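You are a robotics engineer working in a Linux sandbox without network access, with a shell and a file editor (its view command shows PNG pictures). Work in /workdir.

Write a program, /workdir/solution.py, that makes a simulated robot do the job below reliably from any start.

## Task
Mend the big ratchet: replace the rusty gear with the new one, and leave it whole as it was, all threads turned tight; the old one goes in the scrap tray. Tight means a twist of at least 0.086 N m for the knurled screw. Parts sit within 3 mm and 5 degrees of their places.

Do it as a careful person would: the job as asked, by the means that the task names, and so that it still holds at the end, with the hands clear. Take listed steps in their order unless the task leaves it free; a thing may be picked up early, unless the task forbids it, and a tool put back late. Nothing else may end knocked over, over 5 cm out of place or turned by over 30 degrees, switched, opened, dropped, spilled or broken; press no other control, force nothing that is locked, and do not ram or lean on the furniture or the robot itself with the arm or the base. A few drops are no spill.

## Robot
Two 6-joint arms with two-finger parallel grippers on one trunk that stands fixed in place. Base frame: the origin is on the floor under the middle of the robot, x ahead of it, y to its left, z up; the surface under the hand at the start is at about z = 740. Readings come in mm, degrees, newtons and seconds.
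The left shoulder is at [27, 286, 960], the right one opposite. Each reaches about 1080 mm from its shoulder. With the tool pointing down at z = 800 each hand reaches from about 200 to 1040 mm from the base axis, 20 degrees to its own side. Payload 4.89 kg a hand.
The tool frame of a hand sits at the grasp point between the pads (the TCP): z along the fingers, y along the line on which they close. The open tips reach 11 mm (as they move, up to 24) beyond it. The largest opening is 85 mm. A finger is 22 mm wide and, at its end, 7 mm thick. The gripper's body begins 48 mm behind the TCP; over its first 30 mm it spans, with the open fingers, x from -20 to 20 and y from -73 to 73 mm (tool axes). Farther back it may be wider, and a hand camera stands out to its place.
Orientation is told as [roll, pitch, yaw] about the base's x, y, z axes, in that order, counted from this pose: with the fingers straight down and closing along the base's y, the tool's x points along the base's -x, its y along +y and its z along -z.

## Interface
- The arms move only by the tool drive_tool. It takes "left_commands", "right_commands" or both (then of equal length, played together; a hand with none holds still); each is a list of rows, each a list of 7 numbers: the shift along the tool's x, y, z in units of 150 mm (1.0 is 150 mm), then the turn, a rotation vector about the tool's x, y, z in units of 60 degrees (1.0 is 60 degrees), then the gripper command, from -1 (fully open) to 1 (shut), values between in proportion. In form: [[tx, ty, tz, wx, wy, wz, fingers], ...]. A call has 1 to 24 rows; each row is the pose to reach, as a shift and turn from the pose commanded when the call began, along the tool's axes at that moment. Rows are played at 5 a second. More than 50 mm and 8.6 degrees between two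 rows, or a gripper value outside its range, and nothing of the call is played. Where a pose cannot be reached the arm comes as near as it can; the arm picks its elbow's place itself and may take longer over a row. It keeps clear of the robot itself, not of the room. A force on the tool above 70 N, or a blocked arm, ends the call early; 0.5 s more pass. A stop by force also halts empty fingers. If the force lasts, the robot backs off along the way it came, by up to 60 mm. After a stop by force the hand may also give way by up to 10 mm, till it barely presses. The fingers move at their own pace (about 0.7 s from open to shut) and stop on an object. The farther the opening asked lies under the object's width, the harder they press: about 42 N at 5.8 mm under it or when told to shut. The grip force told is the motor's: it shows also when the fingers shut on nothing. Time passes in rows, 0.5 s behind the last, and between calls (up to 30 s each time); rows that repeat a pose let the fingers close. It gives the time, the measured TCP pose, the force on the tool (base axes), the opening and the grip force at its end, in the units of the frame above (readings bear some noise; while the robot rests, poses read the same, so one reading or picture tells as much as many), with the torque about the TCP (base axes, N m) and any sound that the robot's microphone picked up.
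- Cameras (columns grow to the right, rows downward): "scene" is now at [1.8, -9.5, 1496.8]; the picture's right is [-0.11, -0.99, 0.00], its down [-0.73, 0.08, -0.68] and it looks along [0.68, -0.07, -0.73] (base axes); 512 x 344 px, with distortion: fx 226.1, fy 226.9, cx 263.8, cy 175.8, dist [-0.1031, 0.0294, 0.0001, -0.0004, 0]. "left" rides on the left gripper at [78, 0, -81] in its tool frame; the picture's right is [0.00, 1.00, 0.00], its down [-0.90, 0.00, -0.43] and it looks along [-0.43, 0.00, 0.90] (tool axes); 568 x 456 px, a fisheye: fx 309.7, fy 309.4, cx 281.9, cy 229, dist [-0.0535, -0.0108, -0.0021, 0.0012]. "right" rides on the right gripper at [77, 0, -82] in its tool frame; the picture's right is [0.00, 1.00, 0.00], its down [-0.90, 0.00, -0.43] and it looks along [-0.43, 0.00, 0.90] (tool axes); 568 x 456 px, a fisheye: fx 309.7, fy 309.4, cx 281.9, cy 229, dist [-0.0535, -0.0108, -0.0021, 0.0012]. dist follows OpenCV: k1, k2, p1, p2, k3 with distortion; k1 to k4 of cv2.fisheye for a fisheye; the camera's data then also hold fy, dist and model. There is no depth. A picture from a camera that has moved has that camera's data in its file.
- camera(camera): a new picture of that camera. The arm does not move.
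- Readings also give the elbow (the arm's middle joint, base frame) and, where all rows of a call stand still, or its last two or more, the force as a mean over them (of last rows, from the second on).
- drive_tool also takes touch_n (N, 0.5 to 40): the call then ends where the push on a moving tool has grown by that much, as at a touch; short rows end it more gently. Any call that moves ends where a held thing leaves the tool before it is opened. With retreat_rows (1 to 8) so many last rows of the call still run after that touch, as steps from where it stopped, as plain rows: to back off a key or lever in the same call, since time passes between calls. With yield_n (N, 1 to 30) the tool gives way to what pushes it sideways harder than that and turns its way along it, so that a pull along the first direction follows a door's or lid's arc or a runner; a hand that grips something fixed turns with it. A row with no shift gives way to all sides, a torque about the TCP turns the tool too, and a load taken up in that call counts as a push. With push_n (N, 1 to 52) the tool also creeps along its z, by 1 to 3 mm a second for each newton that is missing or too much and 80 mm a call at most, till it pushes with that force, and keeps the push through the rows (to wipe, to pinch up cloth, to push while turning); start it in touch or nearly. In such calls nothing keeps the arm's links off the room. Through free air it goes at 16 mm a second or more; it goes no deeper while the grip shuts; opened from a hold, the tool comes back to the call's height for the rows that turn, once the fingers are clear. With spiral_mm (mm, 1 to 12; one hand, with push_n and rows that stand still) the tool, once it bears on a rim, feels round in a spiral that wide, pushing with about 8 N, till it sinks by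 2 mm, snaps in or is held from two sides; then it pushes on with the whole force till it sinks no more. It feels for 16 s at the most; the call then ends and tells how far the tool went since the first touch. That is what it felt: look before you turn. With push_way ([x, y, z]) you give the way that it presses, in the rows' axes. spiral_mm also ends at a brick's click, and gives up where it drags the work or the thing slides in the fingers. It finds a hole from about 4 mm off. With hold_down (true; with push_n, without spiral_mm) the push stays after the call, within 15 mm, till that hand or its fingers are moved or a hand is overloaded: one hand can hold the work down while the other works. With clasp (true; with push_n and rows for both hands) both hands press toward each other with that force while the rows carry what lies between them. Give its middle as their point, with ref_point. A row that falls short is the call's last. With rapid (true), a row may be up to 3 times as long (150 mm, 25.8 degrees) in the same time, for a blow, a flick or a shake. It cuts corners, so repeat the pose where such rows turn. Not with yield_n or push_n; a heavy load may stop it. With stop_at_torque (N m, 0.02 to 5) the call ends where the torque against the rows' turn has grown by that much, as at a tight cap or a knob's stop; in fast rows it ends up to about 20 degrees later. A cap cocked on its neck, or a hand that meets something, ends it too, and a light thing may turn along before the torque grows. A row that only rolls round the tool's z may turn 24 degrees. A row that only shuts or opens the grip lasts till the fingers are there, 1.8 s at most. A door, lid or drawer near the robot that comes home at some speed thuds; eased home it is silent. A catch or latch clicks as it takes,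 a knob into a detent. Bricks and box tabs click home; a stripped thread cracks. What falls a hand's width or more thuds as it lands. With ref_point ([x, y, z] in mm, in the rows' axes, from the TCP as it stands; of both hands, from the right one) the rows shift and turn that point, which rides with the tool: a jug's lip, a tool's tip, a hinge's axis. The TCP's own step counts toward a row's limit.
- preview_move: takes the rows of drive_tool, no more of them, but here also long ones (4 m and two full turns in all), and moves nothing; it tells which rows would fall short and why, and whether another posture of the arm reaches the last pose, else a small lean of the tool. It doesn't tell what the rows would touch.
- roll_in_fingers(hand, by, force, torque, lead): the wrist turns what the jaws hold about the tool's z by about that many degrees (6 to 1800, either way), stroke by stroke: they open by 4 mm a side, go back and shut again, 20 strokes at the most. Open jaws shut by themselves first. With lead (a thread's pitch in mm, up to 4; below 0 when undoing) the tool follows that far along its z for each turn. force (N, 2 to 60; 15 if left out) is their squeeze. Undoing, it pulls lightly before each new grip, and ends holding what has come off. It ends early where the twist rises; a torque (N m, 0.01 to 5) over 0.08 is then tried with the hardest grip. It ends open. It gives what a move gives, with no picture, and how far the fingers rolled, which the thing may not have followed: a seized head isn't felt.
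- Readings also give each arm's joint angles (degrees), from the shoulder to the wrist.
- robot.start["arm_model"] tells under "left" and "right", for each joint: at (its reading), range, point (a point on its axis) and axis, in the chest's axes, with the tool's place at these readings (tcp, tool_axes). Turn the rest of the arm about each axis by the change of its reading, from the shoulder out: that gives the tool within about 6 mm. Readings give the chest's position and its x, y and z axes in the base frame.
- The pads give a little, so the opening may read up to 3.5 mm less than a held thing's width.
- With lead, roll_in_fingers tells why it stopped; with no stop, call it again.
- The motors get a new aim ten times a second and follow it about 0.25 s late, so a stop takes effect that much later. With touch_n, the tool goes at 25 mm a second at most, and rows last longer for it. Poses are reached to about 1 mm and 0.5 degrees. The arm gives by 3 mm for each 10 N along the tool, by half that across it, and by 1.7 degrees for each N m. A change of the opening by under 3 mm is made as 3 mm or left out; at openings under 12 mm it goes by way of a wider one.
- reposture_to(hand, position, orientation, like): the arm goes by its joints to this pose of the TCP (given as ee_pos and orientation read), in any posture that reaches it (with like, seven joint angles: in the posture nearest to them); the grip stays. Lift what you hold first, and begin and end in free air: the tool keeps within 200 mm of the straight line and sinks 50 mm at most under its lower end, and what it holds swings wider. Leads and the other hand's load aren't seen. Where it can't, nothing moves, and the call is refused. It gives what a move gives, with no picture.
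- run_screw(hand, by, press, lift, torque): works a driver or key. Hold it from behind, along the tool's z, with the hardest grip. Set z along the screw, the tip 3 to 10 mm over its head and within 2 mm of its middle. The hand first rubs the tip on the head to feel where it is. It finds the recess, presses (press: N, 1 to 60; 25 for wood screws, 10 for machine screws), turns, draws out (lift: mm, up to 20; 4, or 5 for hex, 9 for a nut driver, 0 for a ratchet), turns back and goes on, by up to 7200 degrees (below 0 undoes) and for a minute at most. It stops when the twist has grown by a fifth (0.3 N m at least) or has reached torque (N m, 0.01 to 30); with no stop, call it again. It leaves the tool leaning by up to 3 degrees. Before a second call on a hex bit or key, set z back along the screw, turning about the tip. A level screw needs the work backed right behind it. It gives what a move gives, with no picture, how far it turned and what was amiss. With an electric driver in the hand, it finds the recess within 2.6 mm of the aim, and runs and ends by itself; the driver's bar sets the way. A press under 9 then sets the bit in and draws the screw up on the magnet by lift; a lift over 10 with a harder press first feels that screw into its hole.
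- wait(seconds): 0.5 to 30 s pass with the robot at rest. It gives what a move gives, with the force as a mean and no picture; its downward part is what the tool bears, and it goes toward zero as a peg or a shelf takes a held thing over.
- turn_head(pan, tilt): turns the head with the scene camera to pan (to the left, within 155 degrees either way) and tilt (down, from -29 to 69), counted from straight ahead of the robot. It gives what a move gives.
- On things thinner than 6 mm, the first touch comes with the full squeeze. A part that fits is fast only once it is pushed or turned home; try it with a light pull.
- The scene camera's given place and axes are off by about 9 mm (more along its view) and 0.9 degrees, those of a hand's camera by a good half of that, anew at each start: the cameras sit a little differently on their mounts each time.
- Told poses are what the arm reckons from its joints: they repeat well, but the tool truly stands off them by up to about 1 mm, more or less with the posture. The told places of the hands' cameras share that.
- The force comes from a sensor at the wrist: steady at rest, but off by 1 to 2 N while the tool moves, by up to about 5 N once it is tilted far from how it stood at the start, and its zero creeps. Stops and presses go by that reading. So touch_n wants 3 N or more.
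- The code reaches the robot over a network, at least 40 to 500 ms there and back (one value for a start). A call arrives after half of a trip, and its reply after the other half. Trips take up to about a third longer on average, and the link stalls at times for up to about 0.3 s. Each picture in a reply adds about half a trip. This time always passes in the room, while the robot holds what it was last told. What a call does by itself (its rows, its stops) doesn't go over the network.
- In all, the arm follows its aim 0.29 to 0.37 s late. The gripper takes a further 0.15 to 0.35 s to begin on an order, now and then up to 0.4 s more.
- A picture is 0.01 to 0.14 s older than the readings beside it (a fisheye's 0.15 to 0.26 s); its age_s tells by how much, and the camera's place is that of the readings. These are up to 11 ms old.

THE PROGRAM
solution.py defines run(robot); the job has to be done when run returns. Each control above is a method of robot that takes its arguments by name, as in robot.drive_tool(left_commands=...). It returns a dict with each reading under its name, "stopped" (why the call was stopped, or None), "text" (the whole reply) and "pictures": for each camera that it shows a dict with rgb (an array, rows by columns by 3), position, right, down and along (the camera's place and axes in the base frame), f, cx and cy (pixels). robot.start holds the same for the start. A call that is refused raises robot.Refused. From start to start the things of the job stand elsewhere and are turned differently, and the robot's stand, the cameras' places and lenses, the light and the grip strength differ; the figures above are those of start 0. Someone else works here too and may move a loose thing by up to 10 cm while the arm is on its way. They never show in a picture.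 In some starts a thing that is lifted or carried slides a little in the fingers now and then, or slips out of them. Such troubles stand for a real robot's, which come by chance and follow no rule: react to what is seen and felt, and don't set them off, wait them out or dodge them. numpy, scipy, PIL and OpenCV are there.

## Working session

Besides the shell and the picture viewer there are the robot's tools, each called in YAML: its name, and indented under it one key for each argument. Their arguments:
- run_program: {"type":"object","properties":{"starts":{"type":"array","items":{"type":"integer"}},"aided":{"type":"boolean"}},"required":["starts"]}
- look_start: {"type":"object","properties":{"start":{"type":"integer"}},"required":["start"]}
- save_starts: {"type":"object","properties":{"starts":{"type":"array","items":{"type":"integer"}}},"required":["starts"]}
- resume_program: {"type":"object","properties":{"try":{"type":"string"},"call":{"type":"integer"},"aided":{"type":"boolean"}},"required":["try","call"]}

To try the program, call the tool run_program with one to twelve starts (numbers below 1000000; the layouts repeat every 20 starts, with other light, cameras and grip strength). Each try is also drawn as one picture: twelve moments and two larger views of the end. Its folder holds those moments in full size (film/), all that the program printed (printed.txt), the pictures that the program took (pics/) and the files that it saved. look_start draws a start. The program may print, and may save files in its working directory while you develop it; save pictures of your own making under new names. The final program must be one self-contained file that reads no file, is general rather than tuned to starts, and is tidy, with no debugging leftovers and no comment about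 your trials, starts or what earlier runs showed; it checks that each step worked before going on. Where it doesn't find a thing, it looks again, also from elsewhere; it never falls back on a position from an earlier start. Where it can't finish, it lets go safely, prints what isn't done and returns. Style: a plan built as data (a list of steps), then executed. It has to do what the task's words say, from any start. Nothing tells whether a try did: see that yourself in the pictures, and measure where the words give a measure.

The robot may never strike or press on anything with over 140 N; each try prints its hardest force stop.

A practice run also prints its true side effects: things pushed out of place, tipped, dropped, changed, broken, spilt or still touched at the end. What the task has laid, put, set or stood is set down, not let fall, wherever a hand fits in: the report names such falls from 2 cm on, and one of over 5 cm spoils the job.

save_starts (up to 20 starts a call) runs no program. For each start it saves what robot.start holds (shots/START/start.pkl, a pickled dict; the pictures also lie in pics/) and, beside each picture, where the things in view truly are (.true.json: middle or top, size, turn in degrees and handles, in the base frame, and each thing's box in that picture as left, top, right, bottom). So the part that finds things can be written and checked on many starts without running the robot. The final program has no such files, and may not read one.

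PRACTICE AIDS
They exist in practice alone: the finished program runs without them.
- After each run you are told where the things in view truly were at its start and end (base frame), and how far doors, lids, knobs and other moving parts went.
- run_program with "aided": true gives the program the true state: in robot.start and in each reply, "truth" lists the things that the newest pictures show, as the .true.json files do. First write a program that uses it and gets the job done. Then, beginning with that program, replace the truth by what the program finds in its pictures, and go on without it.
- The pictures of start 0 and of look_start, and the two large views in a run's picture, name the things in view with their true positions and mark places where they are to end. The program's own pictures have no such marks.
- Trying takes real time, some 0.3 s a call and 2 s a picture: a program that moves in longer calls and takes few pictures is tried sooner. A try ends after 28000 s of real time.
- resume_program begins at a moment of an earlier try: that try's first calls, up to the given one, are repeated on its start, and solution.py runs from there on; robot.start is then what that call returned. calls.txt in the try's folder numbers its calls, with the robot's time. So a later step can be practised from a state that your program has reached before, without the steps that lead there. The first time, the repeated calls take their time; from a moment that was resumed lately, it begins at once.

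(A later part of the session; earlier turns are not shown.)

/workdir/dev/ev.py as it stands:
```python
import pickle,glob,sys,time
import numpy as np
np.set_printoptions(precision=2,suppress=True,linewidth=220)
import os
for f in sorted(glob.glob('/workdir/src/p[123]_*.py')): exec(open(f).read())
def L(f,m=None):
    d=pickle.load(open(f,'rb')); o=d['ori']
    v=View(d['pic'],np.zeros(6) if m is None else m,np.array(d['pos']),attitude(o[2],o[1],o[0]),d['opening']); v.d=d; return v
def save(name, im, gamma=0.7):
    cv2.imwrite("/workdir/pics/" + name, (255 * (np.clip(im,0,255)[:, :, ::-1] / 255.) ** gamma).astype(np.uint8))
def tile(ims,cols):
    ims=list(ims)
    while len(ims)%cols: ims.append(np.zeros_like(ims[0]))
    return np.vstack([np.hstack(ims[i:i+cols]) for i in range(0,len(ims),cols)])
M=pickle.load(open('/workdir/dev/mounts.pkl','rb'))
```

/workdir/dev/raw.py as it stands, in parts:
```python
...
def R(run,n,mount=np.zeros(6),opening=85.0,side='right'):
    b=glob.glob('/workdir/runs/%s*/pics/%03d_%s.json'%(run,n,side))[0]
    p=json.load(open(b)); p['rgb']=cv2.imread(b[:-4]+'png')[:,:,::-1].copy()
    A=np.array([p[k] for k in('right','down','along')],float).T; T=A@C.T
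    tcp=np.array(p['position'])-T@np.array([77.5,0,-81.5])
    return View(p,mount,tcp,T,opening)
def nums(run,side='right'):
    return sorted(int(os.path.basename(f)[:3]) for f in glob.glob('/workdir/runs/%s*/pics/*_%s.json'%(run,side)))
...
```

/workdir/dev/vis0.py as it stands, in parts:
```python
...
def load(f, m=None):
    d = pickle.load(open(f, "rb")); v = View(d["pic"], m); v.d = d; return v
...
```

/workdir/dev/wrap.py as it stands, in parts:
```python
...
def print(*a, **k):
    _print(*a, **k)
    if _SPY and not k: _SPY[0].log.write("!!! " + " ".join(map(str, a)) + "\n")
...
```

```bash
cd /workdir; cat src/p7*.py; ls dev runs; cat dev/raw.py dev/drop.py dev/x3.py dev/k4.py dev/x5.py
```

```text
# ---------------------------------------------------------------------------- the steps

STROKE_LEAD = PITCH * (STROKE[1] - STROKE[0]) / 360
SCREW_GRIP, GEAR_GRIP, COVER_GRIP = 12.3, 5.0, 27.8   # the TCP above a head, a square, the cover's underside
SCREW_GAP, GEAR_GAP, COVER_GAP = 28.0, 40.0, 52.0     # openings to take them and to let them go
COVER_CARRY = SEATED_GEAR_TOP + COVER_GRIP + 6
COVER_ASIDE = POST - np.mean(list(THREADS.values()))  # so far along, the screws hang on either side of the post
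COVER_CLEAR = 62.0
GEAR_CARRY = BODY_TOP + GEAR_HEIGHT + GEAR_GRIP + 10
TIGHT = 0.086


def make_room(job):
    job.left.travel(job.left.rest)


def find_the_ratchet(job):
    job.ratchet = search(job.right, "the ratchet", lambda view: spots_of(OLD_GEAR, view),
                         lambda spot: find_ratchet(job.right.peer(spot.xy, TRAVEL + 35)))


def calibrate_right_camera(job):
    """Work out how the camera sits on its hand, from five sights of the screw block's holes."""
    look_at_block(job)
    arm, block, sights = job.right, job.block, []
    for ahead, height, yaw, pitch in ((50, 85, 0, 25), (0, 140, 0, 0), (0, 90, -90, 0), (0, 90, 90, 0), (0, 60, 0, 0)):
        arm.travel(point(block.xy + (ahead, 0), BLOCK_TOP + height), yaw, pitch, over=BLOCK_TOP + 85)
        view = arm.look()
        seen = find_block(view)
        if not seen or distance(seen.xy, block.xy) > 25:
            raise Trouble("the screw block is no longer where it was seen")
        holes = [hole_centre(view, hole[:2], BLOCK_TOP, 3.8) for hole in block_holes(*seen.xy, seen.yaw)]
        if any(hole is None for hole in holes):
            raise Trouble("the screw block's holes are not to be seen")
        holes.sort(key=lambda xy: xy @ heading(block.yaw))
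        sights.append((view, view.project([point(xy, BLOCK_TOP) for xy in holes])))
    arm.mount = fit_mount(sights, block_holes, (*block.xy, block.yaw))


def measure_ratchet(job):
    """Take the ratchet's place from its cover and its two screws together."""
    arm = job.right
    cover = inspect_cover(job, job.ratchet)
    if not cover or cover.z != BODY_TOP:
        raise Trouble("the cover's outline is unclear")
    view, axes = arm.look(), [cover.xy]
    for along in THREADS.values():
        head = find_head(view, cover.xy + along * heading(cover.yaw), HEAD_TOP)
        axes += [head.xy - along * heading(cover.yaw)] if head else []
    job.ratchet = cover._replace(xy=np.mean(axes, axis=0))
    job.cover, job.old_gear = job.ratchet, [job.ratchet]


def reach_for_screw(arm, xy, z, yaw):
    arm.set_grip(SCREW_GAP)
    arm.travel(point(xy, z + 30), np.clip(yaw, -20, 20))
    arm.move(point(xy, z + 30), yaw)
    arm.reach_down(xy, z, yaw)


def regrip_screw(arm, xy, z, yaw):
    """Let go of the head, bring the wrist round to this yaw and take the head again."""
    arm.set_grip(SCREW_GAP)
    arm.move(point(xy, z), yaw)
    arm.move(point(xy, z), yaw)
    arm.take(HEAD_WIDTH)


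def holds_fast(arm):
    """Pull lightly at the held screw: does its thread hold it?"""
    start = arm.pos
    held = arm.move(start + 4 * UP, step=1.0, touch_n=TOUCH) or arm.pos[2] < start[2] + 1.5
    arm.move(start, step=2.0)
    return held


def undo_screw(job, name, depth=THREAD_DEPTH):
    """Turn a screw out of its thread, and leave it standing in the cover."""
    arm, xy, z = job.right, job.thread(name), HEAD_TOP + SCREW_GRIP
    reach_for_screw(arm, xy, z, STROKE[0])
    for stroke in range(1, 16):
        regrip_screw(arm, xy, z, STROKE[0])
        arm.move(arm.pos + STROKE_LEAD * UP, STROKE[1])
        if stroke * STROKE_LEAD > depth + 0.5 and not holds_fast(arm):
            arm.set_grip(SCREW_GAP)
            return
    raise Trouble("the screw does not come out")


def fetch_screw(job, xy, z):
    """Bring a screw that has left the cover back to its hole at xy, and keep hold of it."""
    arm = job.right
    gather_screws(job)
    head = best_of([head for _, head in block_contents(job)], 0.0)
    if not head:
        raise Trouble("there is no screw in the block")
    reach_for_screw(arm, head.xy, head.z + SCREW_GRIP, job.yaw)
    arm.take(HEAD_WIDTH)
    arm.lift()
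    arm.travel(point(xy, z + 30), job.yaw)
    arm.move(point(xy, z + 30), STROKE[1])
    arm.set_in(xy, z + 0.5, STROKE[1], feel=3.0)


def start_screw(job, name):
    """Turn the screw that stands in the cover until its thread holds it."""
    arm, xy, z = job.right, job.thread(name), HEAD_TOP + THREAD_DEPTH + SCREW_GRIP
    if heads_in_cover(job)[name]:
        reach_for_screw(arm, xy, z - 2, STROKE[1])
        arm.take(HEAD_WIDTH)
    else:
        fetch_screw(job, xy, z)
    for _ in range(5):
        arm.move(None, STROKE[0], push_n=4.0)
        regrip_screw(arm, xy, z - 2, STROKE[1])
        if holds_fast(arm):
            arm.set_grip(SCREW_GAP)
            return
    raise Trouble("the thread does not take the screw")


def tighten_screw(job, name):
    """Run a started screw down to its seat, then turn on until the pads slip, and read the twist."""
    arm, xy, z = job.right, job.thread(name), HEAD_TOP + SCREW_GRIP
    if distance(arm.pos, xy) > 5 or arm.pos[2] > z + 10:
        reach_for_screw(arm, xy, z + 1, STROKE[1])
    for _ in range(12):
        regrip_screw(arm, xy, z + 1, STROKE[1])
        if not arm.move(arm.pos - STROKE_LEAD * UP, STROKE[0], stop_at_torque=0.08):
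            continue
        regrip_screw(arm, xy, z, max(arm.yaw, 0.0))
        idle, twists = arm.twist, []
        for turn in (16, 8, 8, 8, 8, 8, 8):
            arm.move(None, arm.yaw - turn)
            twists.append(arm.twist - idle)
        if max(twists) >= TIGHT:
            arm.set_grip(SCREW_GAP)
            return
    raise Trouble("the screw does not come tight")


def ready_cover(job):
    """Measure the cover, after gathering any screw that has left it; one that is out of reach now is fetched later."""
    look_at_cover(job)
    if not all(heads_in_cover(job).values()):
        attempt(job, "gather the screws", gather_screws, tries=2)
        look_at_cover(job)


def beside_gear(job):
    """Does the cover lie so that the gear's square is in a finger's way?"""
    return 12 < distance(job.cover.xy, job.ratchet.xy) < COVER_CLEAR


def carry_cover(job, place, feel=0.0):
    """Take the cover by its collar, lay it down at this place and measure how it then lies.

    The fingers close along a flat cover, across one beside the gear, and on the level line of one that leans.
    """
    arm, cover, z = job.right, job.cover, place.z + COVER_GRIP
    dip, turn = np.angle(cover.tilt, deg=True), wrap(cover.yaw - place.yaw)
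    facing = 0.0 if beside_gear(job) else dip if cover.tilt else 90.0
    yaw = wrap(cover.yaw + facing - turn / 2 + 20, 180) + turn / 2 - 20
    end_yaw, lean = yaw - turn, abs(cover.tilt) * heading(cover.yaw + dip - yaw)[0]
    tcp = point(cover.xy, cover.z) - COVER_GRIP * attitude(yaw, lean)[:, 2]
    arm.set_grip(COVER_GAP)
    arm.travel(point(tcp, max(tcp[2] + 30, TRAVEL - 15)), yaw, lean, over=TRAVEL - 15)
    arm.reach_down(tcp[:2], tcp[2], yaw, early=10.0)
    arm.take(BOSS_WIDTH)
    arm.lift(22.0, pull=18.0)
    arm.travel(point(place.xy, COVER_CARRY if feel else z + 14), end_yaw, over=COVER_CARRY)
    arm.set_in(place.xy, z, end_yaw, feel)
    arm.set_grip(COVER_GAP)
    job.cover = place
    look_at_cover(job)


def lay_cover_aside(job):
    """Lay the cover, with the screws standing in it, across the body's end and the handle's post."""
    carry_cover(job, job.ratchet._replace(xy=job.ratchet.xy + COVER_ASIDE * heading(job.ratchet.yaw)))
    if distance(job.cover.xy, job.ratchet.xy) < COVER_CLEAR:
        raise Trouble("the cover is not clear of the gear")


def take_off_cover(job):
    """Lift the cover off; if it is held down, see that no thread still has its screw before the next try."""
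    ready_cover(job)
    try:
        lay_cover_aside(job)
    except HeldDown:
        job.right.let_go()
        for name, hole in holes_of(job.cover).items():
            if distance(hole.xy, job.thread(name)) < 2.5:
                undo_screw(job, name, depth=0.0)
        raise


def put_on_cover(job):
    ready_cover(job)
    if beside_gear(job) or job.cover.tilt:
        lay_cover_aside(job)
    carry_cover(job, job.ratchet, feel=3.0)
    off = max(distance(job.cover.xy, job.ratchet.xy), distance(holes_of(job.cover)["outer"].xy, job.thread("outer")))
    if job.cover.z != BODY_TOP or off > 2.0:
        raise Trouble("the cover does not sit right")


def grip_square(arm, gear):
    """Take a standing gear by its square, after a last look that it is still there."""
    yaw = wrap(gear.yaw, 90)
    arm.set_grip(GEAR_GAP)
    arm.travel(point(gear.xy, gear.z + GEAR_GRIP + 30), yaw)
    if fit_outline([arm.look()], SQUARE_OUTLINE, gear, 2.4, 3.0).score < 0.25:
        raise Trouble("the gear is no longer where it was seen")
    arm.reach_down(gear.xy, gear.z + GEAR_GRIP, yaw)
    arm.take(SQUARE)


def take_gear(arm, gear):
    grip_square(arm, gear)
    arm.move(arm.pos + 10 * UP, step=5.0)


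def calibrate_left_camera(job):
    """Work out how the camera sits on its hand, from sights of the rusty gear's square, whose place is known."""
    job.right.travel(job.right.rest)
    arm, top, sights = job.left, point(job.ratchet.xy, SEATED_GEAR_TOP), []
    for shift in ((45, 0, 90), (0, 0, 130), (0, 50, 50), (0, -40, 50), (0, 0, 35)):
        arm.travel(top + shift, over=TRAVEL - 15, within=40.0)
        view = arm.look()
        square = fit_outline([view], SQUARE_OUTLINE, job.ratchet._replace(z=SEATED_GEAR_TOP), 6 if sights else 13, 8)
        if square.score < 0.25:
            raise Trouble("the rusty gear's square is unclear")
        sights.append((view, view.project(point(square.xy, square.z))))
        arm.mount = fit_mount(sights, lambda: top)


def lies_in_tray(job):
    offsets = [spot.xy - job.tray.xy for spot in spots_of(OLD_GEAR, look_at_tray(job))]
    return any(abs(way @ heading(job.tray.yaw)) < 62 and abs(way @ heading(job.tray.yaw + 90)) < 52 for way in offsets)


def scrap_old_gear(job):
    arm, z = job.left, TRAY_FLOOR + GEAR_HEIGHT + GEAR_GRIP
    if not lies_in_tray(job):
        gear = look_for(job, arm, OLD_GEAR, job.old_gear)
        job.old_gear = [gear]
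        if isinstance(gear, Pose):
            take_gear(arm, gear)
            arm.travel(point(job.tray.xy, z + 34), over=GEAR_CARRY)
            arm.set_in(job.tray.xy, z, 0.0)
            arm.set_grip(GEAR_GAP)
        else:
            held = pick_up(arm, OLD_GEAR, gear)
            put_down(arm, OLD_GEAR, held, point(job.tray.xy, TRAY_FLOOR), gear.tilt, arm.yaw)
        if not lies_in_tray(job):
            raise Trouble("the rusty gear is not in the tray")
    arm.travel(arm.rest)


def seated_gear(job):
    gear = inspect_part(job, job.right, NEW_GEAR, job.ratchet)
    if not isinstance(gear, Pose) or distance(gear.xy, job.ratchet.xy) > 2.5:
        raise Trouble("the new gear does not sit right")
    return gear._replace(xy=job.ratchet.xy)


def fit_new_gear(job):
    arm, gear = job.right, standing_new_gear(job)
    job.new_gear = [gear, job.ratchet]
    take_gear(arm, gear)
    across = heading(job.ratchet.yaw + 90)
    beside = job.ratchet.xy + 70 * across * np.sign((gear.xy - job.ratchet.xy) @ across)
    arm.travel(point(job.ratchet.xy, GEAR_CARRY), job.yaw, over=GEAR_CARRY,
               via=[beside] * (distance(gear.xy, job.ratchet.xy) > 60))
    arm.set_in(job.ratchet.xy, SEATED_GEAR_TOP + GEAR_GRIP, job.yaw, feel=3.0)
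    arm.set_grip(GEAR_GAP)
    job.new_gear = [job.ratchet]
    seated_gear(job)


def square_up_gear(job):
    """Turn the new gear, if need be, until its square stands as the old one's did."""
    arm = job.right
    for _ in range(3):
        gear = seated_gear(job)
        if abs(wrap(gear.yaw - job.ratchet.yaw, 90)) < 2.0:
            return
        grip_square(arm, gear)
        arm.move(None, job.yaw)
        arm.set_grip(GEAR_GAP)
    raise Trouble("the new gear's square is not true to the ratchet")


def check_ratchet(job):
    if not all(heads_in_cover(job).values()):
        raise Trouble("a screw is missing")
    job.right.travel(job.right.rest)


PLAN = [
    ("make room for the right arm", make_room),
    ("find the ratchet", find_the_ratchet),
    ("calibrate the right camera", calibrate_right_camera),
    ("measure the ratchet", measure_ratchet),
    ("undo the outer screw", undo_screw, "outer"),
    ("undo the inner screw", undo_screw, "inner"),
    ("take off the cover", take_off_cover),
    ("calibrate the left camera", calibrate_left_camera),
    ("put the rusty gear in the scrap tray", scrap_old_gear),
    ("fit the new gear", fit_new_gear),
    ("put on the cover", put_on_cover),
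    ("start the inner screw", start_screw, "inner"),
    ("start the outer screw", start_screw, "outer"),
    ("tighten the outer screw", tighten_screw, "outer"),
    ("tighten the inner screw", tighten_screw, "inner"),
    ("square up the new gear", square_up_gear),
    ("look the ratchet over", check_ratchet),
]


def attempt(job, title, action, *details, tries=6):
    """Try a step until it works; between tries, nothing stays in the hands."""
    for _ in range(tries):
        try:
            action(job, *details)
            return True
        except (Trouble, ValueError, cv2.error) as trouble:
            print(f"Trying to {title}: {trouble}")
            for arm in (job.left, job.right):
                with contextlib.suppress(Trouble):
                    arm.let_go()
    return False


def run(robot):
    job = Job(robot)
    for done, step in enumerate(PLAN):
        if not attempt(job, *step):
            print("Not done: " + "; ".join(title for title, *_ in PLAN[done:]))
            return
    print("The ratchet is mended, and the rusty gear is in the scrap tray.")
dev:
bd.pkl
bd.py
bd2.pkl
bd2.py
bd3.py
bd4.pkl
bd4.py
bd5.py
bd6.py
brass.pkl
build.sh
carry.py
cases.py
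cs021.pkl
cv1.py
cv3.py
cv4.py
drop.py
e1.py
e10.py
e11.py
e12.py
e13.py
e2.py
e3.py
e4.py
e5.py
e6.py
e7.py
e8.py
e9.py
ed.py
ev.py
fit0.py
fit1.py
fp.py
k2.py
k4.py
lg.py
lib0.py
m4.npy
mont.py
mounts.pkl
peek.py
r1.py
r2.py
r3.py
r4.py
raw.py
show.py
solution_031.py
solution_037.py
sp0.py
sp1.py
t1.py
t10.py
t11.py
t12.py
t13.py
t14.py
t15.py
t16.py
t17.py
t2.py
t3.py
t4.py
t5.py
t6.py
t7.py
t8.py
t9.py
tw.py
vis0.py
wrap.py
x1.py
x2.py
x3.py
x4.py
x5.py

runs:
002_start1
003_start4
004_start4
005_start4
006_start4
007_start4
008_start4
009_start4
010_start4
011_start4
012_start20
012_start21
012_start22
012_start23
012_start25
012_start26
012_start27
012_start28
012_start29
012_start30
012_start31
012_start32
013_start4
014_start4
015_start4
016_start4
017_start23
017_start25
017_start30
018_start23
018_start25
018_start30
018_start31
019_start16
019_start23
019_start25
019_start30
019_start31
019_start4
020_start40
020_start41
020_start42
020_start44
020_start46
020_start47
020_start48
020_start52
020_start54
020_start55
020_start57
020_start58
021_start40
021_start41
021_start42
021_start44
021_start46
021_start47
021_start48
021_start52
021_start54
021_start55
021_start57
021_start58
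022_start60
022_start61
022_start62
022_start63
022_start64
022_start65
022_start66
022_start67
022_start68
022_start69
023_start60
023_start61
023_start63
023_start65
023_start70
023_start71
023_start72
023_start73
024_start65
024_start72
025_start65
025_start72
026_start40
026_start41
026_start42
026_start44
026_start46
026_start47
027_start40
027_start41
027_start42
027_start44
027_start47
027_start48
028_start100
028_start101
028_start102
028_start103
029_start40
029_start41
029_start47
029_start48
029_start52
029_start55
030_start40
030_start41
030_start47
030_start48
030_start52
030_start55
031_start104
031_start105
031_start106
031_start107
031_start108
031_start109
031_start110
031_start111
031_start112
031_start113
031_start114
031_start115
032_start107
033_start107
034_start107
035_start107
035_start112
036_start107
036_start112
037_start116
037_start117
037_start118
037_start119
037_start120
037_start121
037_start122
037_start123
037_start124
037_start125
037_start126
037_start127
038_start117
039_start116
040_start116
041_start116
042_start116
042_start124
043_start124
044_start106
044_start110
044_start116
044_start117
044_start119
044_start124
import json
from ev import *
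C=np.array([[0,1,0],[-0.9,0,-0.43],[-0.43,0,0.9]]).T
l,_,r=np.linalg.svd(C); C=l@r
def R(run,n,mount=np.zeros(6),opening=85.0,side='right'):
    b=glob.glob('/workdir/runs/%s*/pics/%03d_%s.json'%(run,n,side))[0]
    p=json.load(open(b)); p['rgb']=cv2.imread(b[:-4]+'png')[:,:,::-1].copy()
    A=np.array([p[k] for k in('right','down','along')],float).T; T=A@C.T
    tcp=np.array(p['position'])-T@np.array([77.5,0,-81.5])
    return View(p,mount,tcp,T,opening)
def nums(run,side='right'):
    return sorted(int(os.path.basename(f)[:3]) for f in glob.glob('/workdir/runs/%s*/pics/*_%s.json'%(run,side)))
def calib(run):
    ns=nums(run); vs=[R(run,n) for n in ns[1:14]]
    k=[i for i,v in enumerate(vs) if abs(v.tcp[2]-845)<3 and v.tool_axes[2,2]>-0.93][0]
    block=find_block(vs[k-1]); sights=[]
    for view in vs[k:k+5]:
        seen=find_block(view)
        holes=[hole_centre(view,h[:2],BLOCK_TOP,3.8) for h in block_holes(*seen.xy,seen.yaw)]
        holes.sort(key=lambda xy: xy@heading(block.yaw))
        sights.append((view,view.project([point(xy,BLOCK_TOP) for xy in holes])))
    return fit_mount(sights,block_holes,(*block.xy,block.yaw))

# ---- development: deliberate drops
import os as _os
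_RNG = np.random.default_rng(int.from_bytes(_os.urandom(4), "little"))
_ARM = {"left": None}      # distance still to be carried before the drop
_play0 = Arm._play
def _play(self, poses, **options):
    todo = _ARM.get("todo")
    if todo is None or not self.load or (_ARM.get("width") and _ARM["width"] != self.load):
        return _play0(self, poses, **options)
    last = self.pos
    for k, pose in enumerate(poses):
        todo -= np.linalg.norm(pose[:3] - last); last = pose[:3]
        if todo <= 0:
            rows = []
            for j, pose in enumerate(poses[:k + 2]):
                turn = Rotation.from_matrix(self.axes.T @ attitude(*pose[3:])).as_rotvec(degrees=True)
                rows.append([*map(float, self.axes.T @ (pose[:3] - self.pos) / 150), *map(float, turn / 60), 1.0 if j < k else 1 - 2 * (self.load + 6) / OPEN])
            rows += [rows[-1]] * 2
            self._note(self.robot.drive_tool(**{f"{self.side}_commands": rows[:24]}))
            print("DROP of width", self.load, "at", self.pos)
            _ARM["todo"] = None; self.load = None
            self._note(self.robot.wait(seconds=2.0))
            raise Slipped("it slipped out of the fingers")
    _ARM["todo"] = todo
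    return _play0(self, poses, **options)
Arm._play = _play
def _known(): return _SPY[0].known
def _state():
    return " ".join("[%s %g %g %g y%g t%g]" % (n, *v) for n, v in _known().items() if "block" not in n and "tray" not in n)

# deliberate drop in one chosen carry, then the whole job goes on
_PLAN0 = list(PLAN)
def _arm(kind):
    lo, hi, w = dict(off=(15, 125, BOSS_WIDTH), on=(15, 125, BOSS_WIDTH), old=(25, 200, SQUARE), new=(20, 200, SQUARE))[kind]
    def go(job):
        _ARM["todo"], _ARM["width"] = _RNG.uniform(lo, hi), w
        print("arming", kind, round(_ARM["todo"]))
    return ("arm", go)
_KINDS = globals().get("_KINDS") or ["off", "old", "new"]
PLAN[:] = []
for _s in _PLAN0:
    for _k, _t in (("off", "take off"), ("old", "put the rusty"), ("new", "fit the new"), ("on", "put on")):
        if _s[0].startswith(_t) and _k in _KINDS: PLAN.append(_arm(_k))
    PLAN.append(_s)
_fp = fit_part
def fit_part(views, part, xy):
    p = _fp(views, part, xy)
    _SPY[0].log.write("      fit_part %s: %.1f %.1f %.1f yaw %.0f tilt %.0f score %.2f | %s\n" % (part.name, *p.xy, p.z, p.yaw, p.tilt, p.score, _state()))
    return p
_KINDS=["off","old","new","on"]

# development: a hint that is 65 mm off the new gear
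def _hint(job):
    x, y = _known()["new gear"][:2]
    job.new_gear = [Pose(np.array([x + 35.0, y + 55.0]), 0.0)]
PLAN.insert([k for k, s in enumerate(PLAN) if s[0].startswith("fit the new")][0], ("hint", _hint))
```

```bash
cd /workdir/dev; cat ev.py r2.py lg.py wrap.py; ls ../runs/044_start110 | head -20; ls ../runs/037_start121 ../runs/037_start121/pics | head -80; ls ../shots; cat ../shots/1/pics/*scene.true.json | head -80
```

```text
import pickle,glob,sys,time
import numpy as np
np.set_printoptions(precision=2,suppress=True,linewidth=220)
import os
for f in sorted(glob.glob('/workdir/src/p[123]_*.py')): exec(open(f).read())
def L(f,m=None):
    d=pickle.load(open(f,'rb')); o=d['ori']
    v=View(d['pic'],np.zeros(6) if m is None else m,np.array(d['pos']),attitude(o[2],o[1],o[0]),d['opening']); v.d=d; return v
def save(name, im, gamma=0.7):
    cv2.imwrite("/workdir/pics/" + name, (255 * (np.clip(im,0,255)[:, :, ::-1] / 255.) ** gamma).astype(np.uint8))
def tile(ims,cols):
    ims=list(ims)
    while len(ims)%cols: ims.append(np.zeros_like(ims[0]))
    return np.vstack([np.hstack(ims[i:i+cols]) for i in range(0,len(ims),cols)])
M=pickle.load(open('/workdir/dev/mounts.pkl','rb'))
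from raw import *
run,a,b=sys.argv[1],int(sys.argv[2]),int(sys.argv[3]); st=int(sys.argv[4]) if len(sys.argv)>4 else 1
ims=[]
for n in [n for n in nums(run) if a<=n<=b][::st][:24]:
    v=R(run,n); im=cv2.resize(v.rgb[:340,54:514],(276,204),interpolation=cv2.INTER_AREA).copy()
    cv2.putText(im,"%d %d,%d"%(n,*v.tcp[:2]),(4,16),0,0.5,(255,255,0),1); ims.append(im)
save('m.png',tile(ims,6))
import sys,re,glob
d=glob.glob('/workdir/runs/%s*'%sys.argv[1])[0]; a,b=int(sys.argv[2]),int(sys.argv[3]); n=0
pat=sys.argv[4] if len(sys.argv)>4 else None
for l in open(d+'/log.txt'):
    m=re.match(r'(\d+) ',l)
    if m: n=int(m.group(1))
    if a<=n<=b and (re.search(pat,l) if pat else not re.search(r'fit find_(cover|block)|>rise r|>rise l',l) and not (re.search(r'>(peer|survey|set_grip|inspect_part|inspect_cover) [rl] \d',l) and '] [' not in l and '  [' not in l and 'take>' not in l)):
        l=l.rstrip().replace(', ',',').replace("'",'').replace('the force on the tool changed by as much as was asked; the comm','TOUCH').replace('ght hand): ','').replace('t hand): ','')
        l=re.sub(r'\d? ?\((ri|lef)\w* ?force on the tool changed[a-z ;]*','TOUCH ',l); l=re.sub(r'TOUCH[a-z ]*','TOUCH ',l)
        l=re.sub(r'^(\d+) \S+ (\w+>)*(\w+>\w+)',r'\1 \3',l); l=re.sub(r' T-?[\d.]+ op',' op',l); l=re.sub(r'(\d)\.\d(?=[,\]].* op)',lambda m:m.group(0),l)
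        l=re.sub(r'o\[([^,]*),([^,]*),([^\]]*)\]',lambda m:'o%.0f,%.0f,%.0f'%tuple(map(float,m.groups())),l)
        l=re.sub(r'F\[([^,]*),([^,]*),([^\]]*)\]',lambda m:'F%.0f,%.0f,%.0f'%tuple(map(float,m.groups())),l)
        if ' camera ' in l: l=re.sub(r' F\S+ op\S+','',l)
        if 'fit_part' in l: l=re.sub(r'\[(ratchet cover|rusty gear|new gear)[^\]]*\]','',l) if 'screw:' in l else re.sub(r'\[(ratchet cover|screw)[^\]]*\]','',l)
        print(l[:220])


# ---- development wrapper
import pickle as _pk, sys as _sys, traceback as _tb
np.set_printoptions(precision=1, suppress=True, linewidth=220)
_real_run = run
def _where():
    f, names = _sys._getframe(2), []
    while f:
        n = f.f_code.co_name
        if n in ("run", "_real_run"): break
        if n not in ("_play", "move", "travel", "search", "look", "attempt", "places", "inspect", "<lambda>", "call", "candidates", "_where", "<genexpr>"): names.append(n)
        f = f.f_back
    return ">".join(names[::-1])
class _Spy:
    def __init__(s, robot):
        s.robot, s.start, s.Refused, s.n, s.known = robot, robot.start, robot.Refused, 0, {}
        s.last = robot.start; s.log = open("log.txt", "w"); s.truth(robot.start)
    def truth(s, r):
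        t = r.get("truth")
        if not t: return ""
        t = t["things"] if isinstance(t, dict) else t
        s.things = t; out = ""; k = 0
        for x in t:
            if "centre" not in x or x["name"] in ("scrap", "leaflet"): continue
            n = x["name"]
            if n == "knurled screw": k += 1; n = "screw%d" % k
            v = (*x["centre"], x["yaw"], x["tilt"])
            if s.known.get(n) != v: out += " [%s %g %g %g y%g t%g]" % (n.replace("ratchet ", ""), *v)
            s.known[n] = v
        return out
    def __getattr__(s, name):
        def call(**kw):
            s.n += 1
            r = getattr(s.robot, name)(**kw)
            side = kw.get("camera") or kw.get("hand") or ("left" if "left_commands" in kw else "right")
            if side == "scene": side = "right"
            o = {k: v for k, v in kw.items() if "commands" not in k and k != "camera"}
            rows = kw.get(side + "_commands")
            if "time" in r: s.last = r
            g = lambda k: s.last.get(side + "_" + k)
            snd = [l for l in r["text"].split("\n") if "sound" in l or "short" in l]
            if name != "wait": s.log.write("%d %.1f %s %s %s%s p%s o%s F%s T%s op%s/%s %s%s%s\n" % (s.n, s.last["time"], _where(), side[0], len(rows) if rows else name, o or "", g("ee_pos"), g("orientation"), g("contact_force"), g("ft_torque") and g("ft_torque")[2], g("opening"), g("finger_force"), (r.get("stopped") or "")[16:90], snd or "", s.truth(r)))
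            s.log.flush()
            if name == "camera":
                _pk.dump(dict(pic=r["pictures"][kw["camera"]], pos=g("ee_pos"), ori=g("orientation"), opening=g("opening"), known=dict(s.known), truth=r.get("truth"), mount=_JOB[0].right.mount if side == "right" else _JOB[0].left.mount, where=_where()), open("v%03d.pkl" % s.n, "wb"))
            return r
        return call
_JOB = []
_job_init = Job.__init__
def _init(s, robot): _job_init(s, robot); _JOB[:] = [s]
Job.__init__ = _init
_fit = fit_outline
def fit_outline(view, outline, *a, **k):
    p = _fit(view, outline, *a, **k)
    _SPY[0].log.write("      fit %s n%d: %.2f %.2f yaw %.2f z %.1f score %.2f\n" % (_sys._getframe(1).f_code.co_name, len(outline), *p.xy, p.yaw, p.z, p.score))
    return p
_SPY = []
_print = print
def print(*a, **k):
    _print(*a, **k)
    if _SPY and not k: _SPY[0].log.write("!!! " + " ".join(map(str, a)) + "\n")
def run(robot):
    spy = _Spy(robot); _SPY[:] = [spy]
    try: _real_run(spy)
    except Exception: _tb.print_exc(file=_sys.stdout)
    print("calls", spy.n)
_fm = fit_mount
def fit_mount(sights, marks, unknowns=()):
    m = _fm(sights, marks, unknowns)
    r = "" if len(unknowns) else np.array([v.set_mount(m).project(marks()) - p for v, p in sights]).ravel()
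    _SPY[0].log.write("      mount %s res %s\n" % (m, r))
    return m
calls.txt
film
film.png
log.txt
pics
printed.txt
solution.py
v004.pkl
v007.pkl
v010.pkl
v013.pkl
v016.pkl
v019.pkl
v022.pkl
v025.pkl
v028.pkl
v032.pkl
v035.pkl
v037.pkl
v135.pkl
../runs/037_start121:
calls.txt
film
film.png
pics
printed.txt
solution.py

../runs/037_start121/pics:
000_left.json
000_left.png
000_right.json
000_right.png
000_scene.json
000_scene.png
005_right.json
005_right.png
008_right.json
008_right.png
012_right.json
012_right.png
016_right.json
016_right.png
019_right.json
019_right.png
023_right.json
023_right.png
026_right.json
026_right.png
030_right.json
030_right.png
034_right.json
034_right.png
038_right.json
038_right.png
042_right.json
042_right.png
045_right.json
045_right.png
163_right.json
163_right.png
166_right.json
166_right.png
170_right.json
170_right.png
187_right.json
187_right.png
190_right.json
190_right.png
195_left.json
195_left.png
198_left.json
198_left.png
201_left.json
201_left.png
204_left.json
204_left.png
208_left.json
208_left.png
211_left.json
211_left.png
214_left.json
214_left.png
217_left.json
217_left.png
221_left.json
221_left.png
224_left.json
224_left.png
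228_left.json
228_left.png
240_left.json
240_left.png
245_right.json
245_right.png
248_right.json
248_right.png
251_right.json
251_right.png
254_right.json
0
1
10
11
12
13
14
15
16
17
18
19
2
3
4
5
6
7
8
9
{"time_s": 0.0, "things": [{"name": "new gear", "centre": [755.0, -177.0, 771.0], "size": [42.0, 42.0, 63.0], "yaw": 87.0, "tilt": 0, "foot_top_z": [740.0, 803.0], "box": [313, 154, 325, 170]}, {"name": "ratchet cover", "centre": [680.0, -77.0, 797.0], "size": [134.0, 60.0, 14.0], "yaw": -90.0, "tilt": 0, "foot_top_z": [790.0, 804.0], "box": [275, 165, 313, 178]}, {"name": "knurled screw", "centre": [680.0, -93.0, 796.0], "size": [17.0, 17.0, 25.0], "yaw": -90.0, "tilt": 0, "foot_top_z": [784.0, 809.0]}, {"name": "knurled screw", "centre": [680.0, -130.0, 796.0], "size": [17.0, 17.0, 25.0], "yaw": -90.0, "tilt": 0, "foot_top_z": [784.0, 809.0]}, {"name": "rusty gear", "centre": [680.0, -40.0, 794.0], "size": [42.0, 42.0, 63.0], "yaw": -90.0, "tilt": 0, "foot_top_z": [763.0, 826.0], "box": [279, 162, 287, 171]}, {"name": "scrap", "top": [654.0, 181.0, 744.0], "size": [134.0, 114.0], "yaw": -104.0}, {"name": "scrap tray", "centre": [654.0, 181.0, 756.0], "size": [140.0, 120.0, 32.0], "yaw": -104.0, "tilt": 0, "foot_top_z": [740.0, 772.0], "box": [197, 162, 245, 199]}, {"name": "screw block", "centre": [565.0, -290.0, 750.0], "size": [84.0, 40.0, 20.0], "yaw": -90.0, "tilt": 0, "foot_top_z": [740.0, 760.0], "box": [342, 201, 370, 214]}, {"name": "gear block", "centre": [555.0, -170.0, 746.0], "size": [68.0, 68.0, 13.0], "yaw": -90.0, "tilt": 0, "foot_top_z": [740.0, 753.0], "box": [310, 199, 333, 219]}, {"name": "leaflet", "centre": [920.0, -123.0, 873.0], "size": [420.0, 193.0, 265.0], "yaw": -96.0, "tilt": 0, "foot_top_z": [740.0, 1005.0], "box": [249, 71, 369, 161]}]}
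```

```bash
cd /workdir/dev; cat > lf0.py <<'E'
from raw import *
import json
rows=[]
for s in range(20):
    t=json.load(open(glob.glob('/workdir/shots/%d/pics/*scene.true.json'%s)[0]))['things']
    g={x['name']:x for x in t}
    G=np.array(g['rusty gear']['centre'][:2]) if 'rusty gear' in g else None
    lf=g['leaflet']; n=g.get('new gear')
    print(s,G,'leaf',np.array(lf['centre'][:2])-G,lf['yaw'],'new',np.array(n['centre'][:2])-G if n else None,'tray',np.array(g['scrap tray']['centre'][:2]))
ims=[]
for s in (120,121,122,123,124,125,126,127,116,117,118,119):
    run='037_start%d'%s; n=nums(run)
    v=R(run,n[1]); im=cv2.resize(v.rgb,(378,304)).copy(); cv2.putText(im,"%d"%s,(4,16),0,0.5,(255,255,0),1); ims.append(im)
save('m.png',tile(ims,4))
E
python3 lf0.py
```

```text
Traceback (most recent call last):
  File "/workdir/dev/lf0.py", line 8, in <module>
    lf=g['leaflet']; n=g.get('new gear')
       ~^^^^^^^^^^^
KeyError: 'leaflet'
```

View /workdir/pics/m.png

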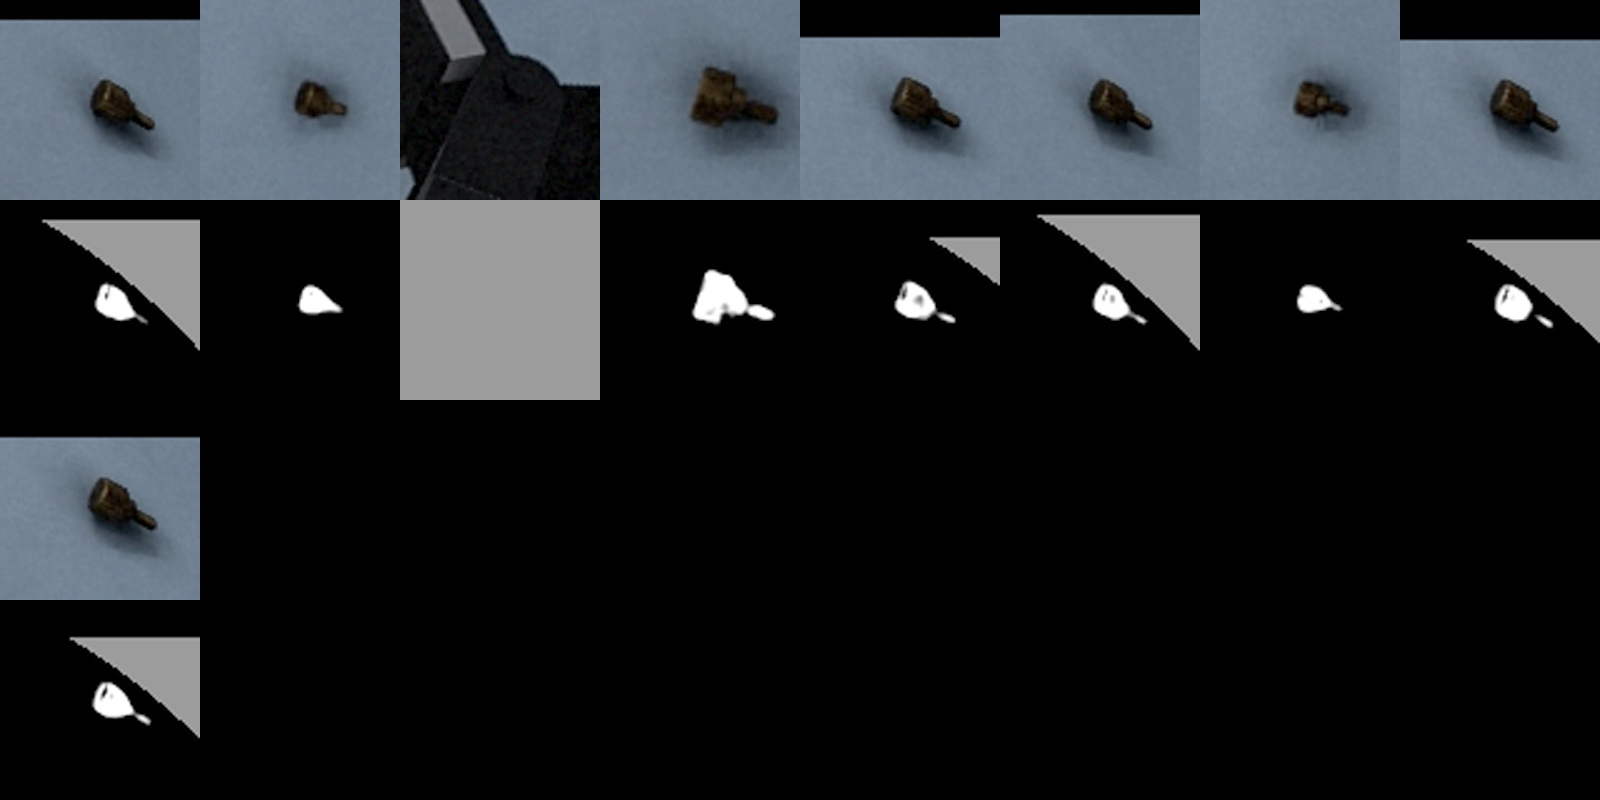

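```bash
cd /workdir/dev; cat > lf0.py <<'E'
from raw import *
import json
T={}
for s in range(20):
    g={}
    for f in glob.glob('/workdir/shots/%d/pics/*.true.json'%s):
        g.update({x['name']:x for x in json.load(open(f))['things']})
    G=np.array(g['rusty gear']['centre'][:2]) if 'rusty gear' in g else None
    lf=g.get('leaflet'); n=g.get('new gear'); T[s]=g
    print(s,G,'leaf',(np.array(lf['centre'][:2])-G,lf['yaw'],lf['size']) if lf else None,'new',np.array(n['centre'][:2])-G if n else None,'tray',np.array(g['scrap tray']['centre'][:2]), [k for k in g if k not in('new gear','ratchet cover','knurled screw','rusty gear','scrap','scrap tray','screw block','gear block','leaflet')])
pickle.dump(T,open('layouts.pkl','wb'))
ims=[]
for s in (120,121,122,123,124,125,126,127,116,117,118,119):
    run='037_start%d'%s; n=nums(run)
    v=R(run,n[1]); im=cv2.resize(v.rgb,(378,304)).copy(); cv2.putText(im,"%d"%s,(4,16),0,0.5,(255,255,0),1); ims.append(im)
save('m.png',tile(ims,4))
E
python3 lf0.py
```

```text
0 [730. -90.] leaf None new [-157.  -13.] tray [678.  71.] []
1 [680. -40.] leaf (array([240., -83.]), -96.0, [420.0, 193.0, 265.0]) new [  75. -137.] tray [654. 181.] []Traceback (most recent call last):
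  File "/workdir/dev/lf0.py", line 10, in <module>
    print(s,G,'leaf',(np.array(lf['centre'][:2])-G,lf['yaw'],lf['size']) if lf else None,'new',np.array(n['centre'][:2])-G if n else None,'tray',np.array(g['scrap tray']['centre'][:2]), [k for k in g if k not in('new gear','ratchet cover','knurled screw','rusty gear','scrap','scrap tray','screw block','gear block','leaflet')])
                                                                                                                                                          ~^^^^^^^^^^^^^^
KeyError: 'scrap tray'
```

View /workdir/pics/m.png

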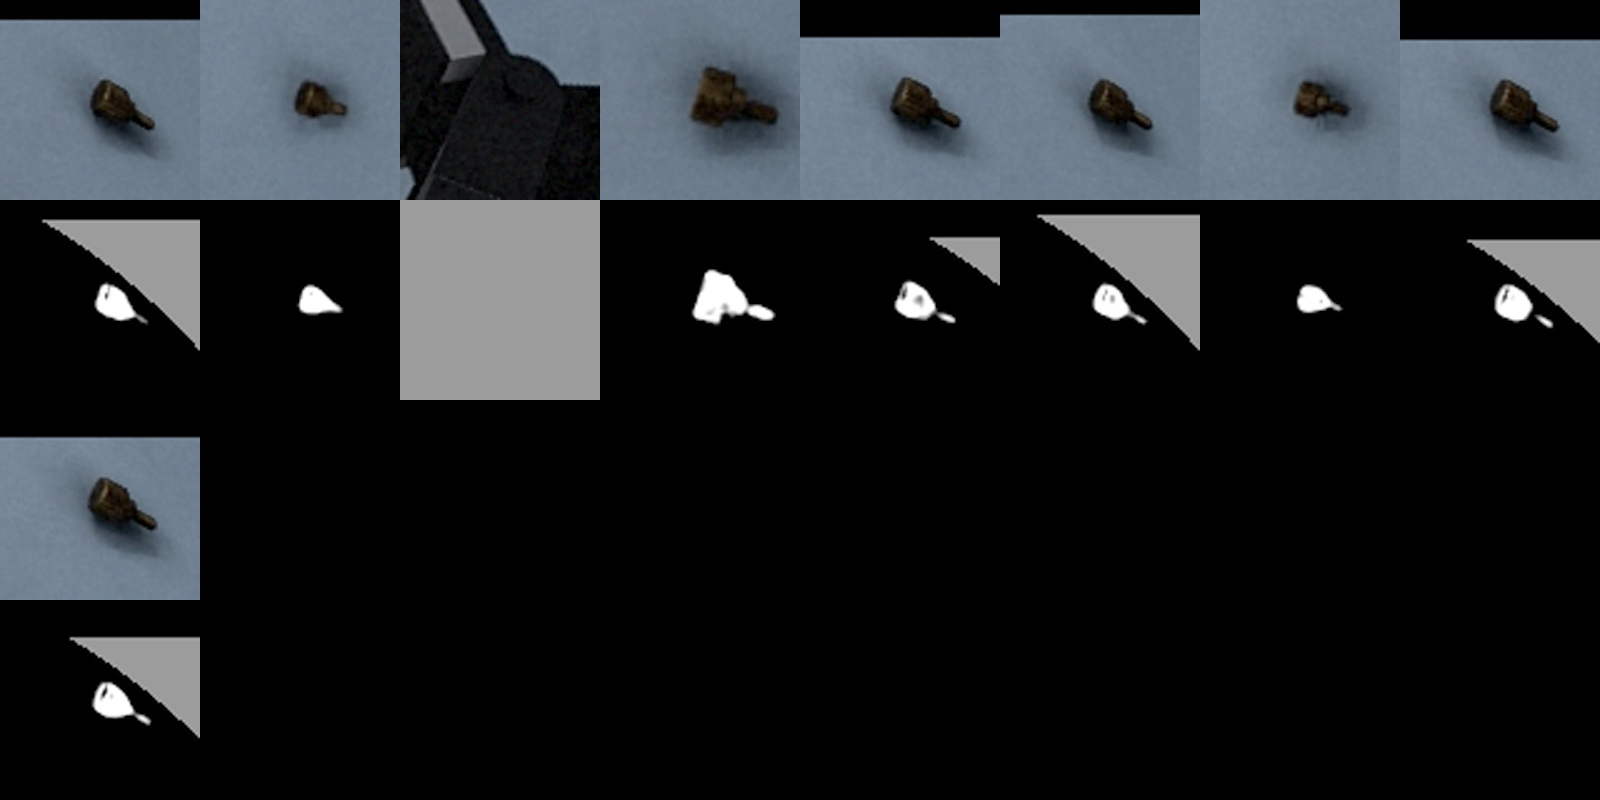

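```bash
cd /workdir/dev; sed -i "s/np.array(g\['scrap tray'\]\['centre'\]\[:2\])/g.get('scrap tray',{}).get('centre')/" lf0.py; python3 lf0.py
```

```text
0 [730. -90.] leaf None new [-157.  -13.] tray [678.0, 71.0, 756.0] []
1 [680. -40.] leaf (array([240., -83.]), -96.0, [420.0, 193.0, 265.0]) new [  75. -137.] tray [654.0, 181.0, 756.0] []
2 [730.  10.] leaf None new [-212.  -86.] tray None []
3 [730.  10.] leaf None new [-116.  -23.] tray [703.0, 225.0, 756.0] []
4 [680. -40.] leaf (array([ 241., -156.]), -90.0, [420.0, 193.0, 265.0]) new [-101.    9.] tray [698.0, 128.0, 756.0] []
5 [630.  10.] leaf (array([ 230., -112.]), -91.0, [420.0, 193.0, 265.0]) new [ 81. -96.] tray [691.0, 235.0, 756.0] []
6 [630. 110.] leaf (array([249., -80.]), -92.0, [420.0, 193.0, 265.0]) new [  79. -160.] tray [642.0, 264.0, 756.0] []
7 [630.  60.] leaf (array([178., -47.]), -93.0, [420.0, 193.0, 265.0]) new [-114.  -23.] tray [576.0, 247.0, 756.0] []
8 [730.  10.] leaf None new [-159.  -41.] tray [711.0, 228.0, 756.0] []
9 [730.  10.] leaf None new [-165.    6.] tray [713.0, 243.0, 756.0] []
10 [630. -40.] leaf None new [  84. -102.] tray [655.0, 191.0, 756.0] []
11 [730.  60.] leaf None new [-260. -118.] tray [735.0, 244.0, 756.0] []
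12 [730.  10.] leaf (array([ 166., -130.]), -89.0, [420.0, 193.0, 265.0]) new [-218.  -36.] tray [745.0, 234.0, 756.0] []
13 [730.  10.] leaf None new [-123.   -8.] tray [734.0, 216.0, 756.0] []
14 [680. 110.] leaf None new [  81. -105.] tray [651.0, 303.0, 756.0] []
15 [780. -40.] leaf None new [-115. -134.] tray [636.0, 10.0, 756.0] []
16 [780.  10.] leaf None new [-182.    4.] tray [688.0, 188.0, 756.0] []
17 [780. -90.] leaf None new [-118.   79.] tray None []
18 [730.  10.] leaf None new [79. -6.] tray [661.0, 157.0, 756.0] []
19 [730.  60.] leaf (array([230., -79.]), -97.0, [420.0, 193.0, 265.0]) new [-163.  -14.] tray [626.0, 275.0, 756.0] []
```

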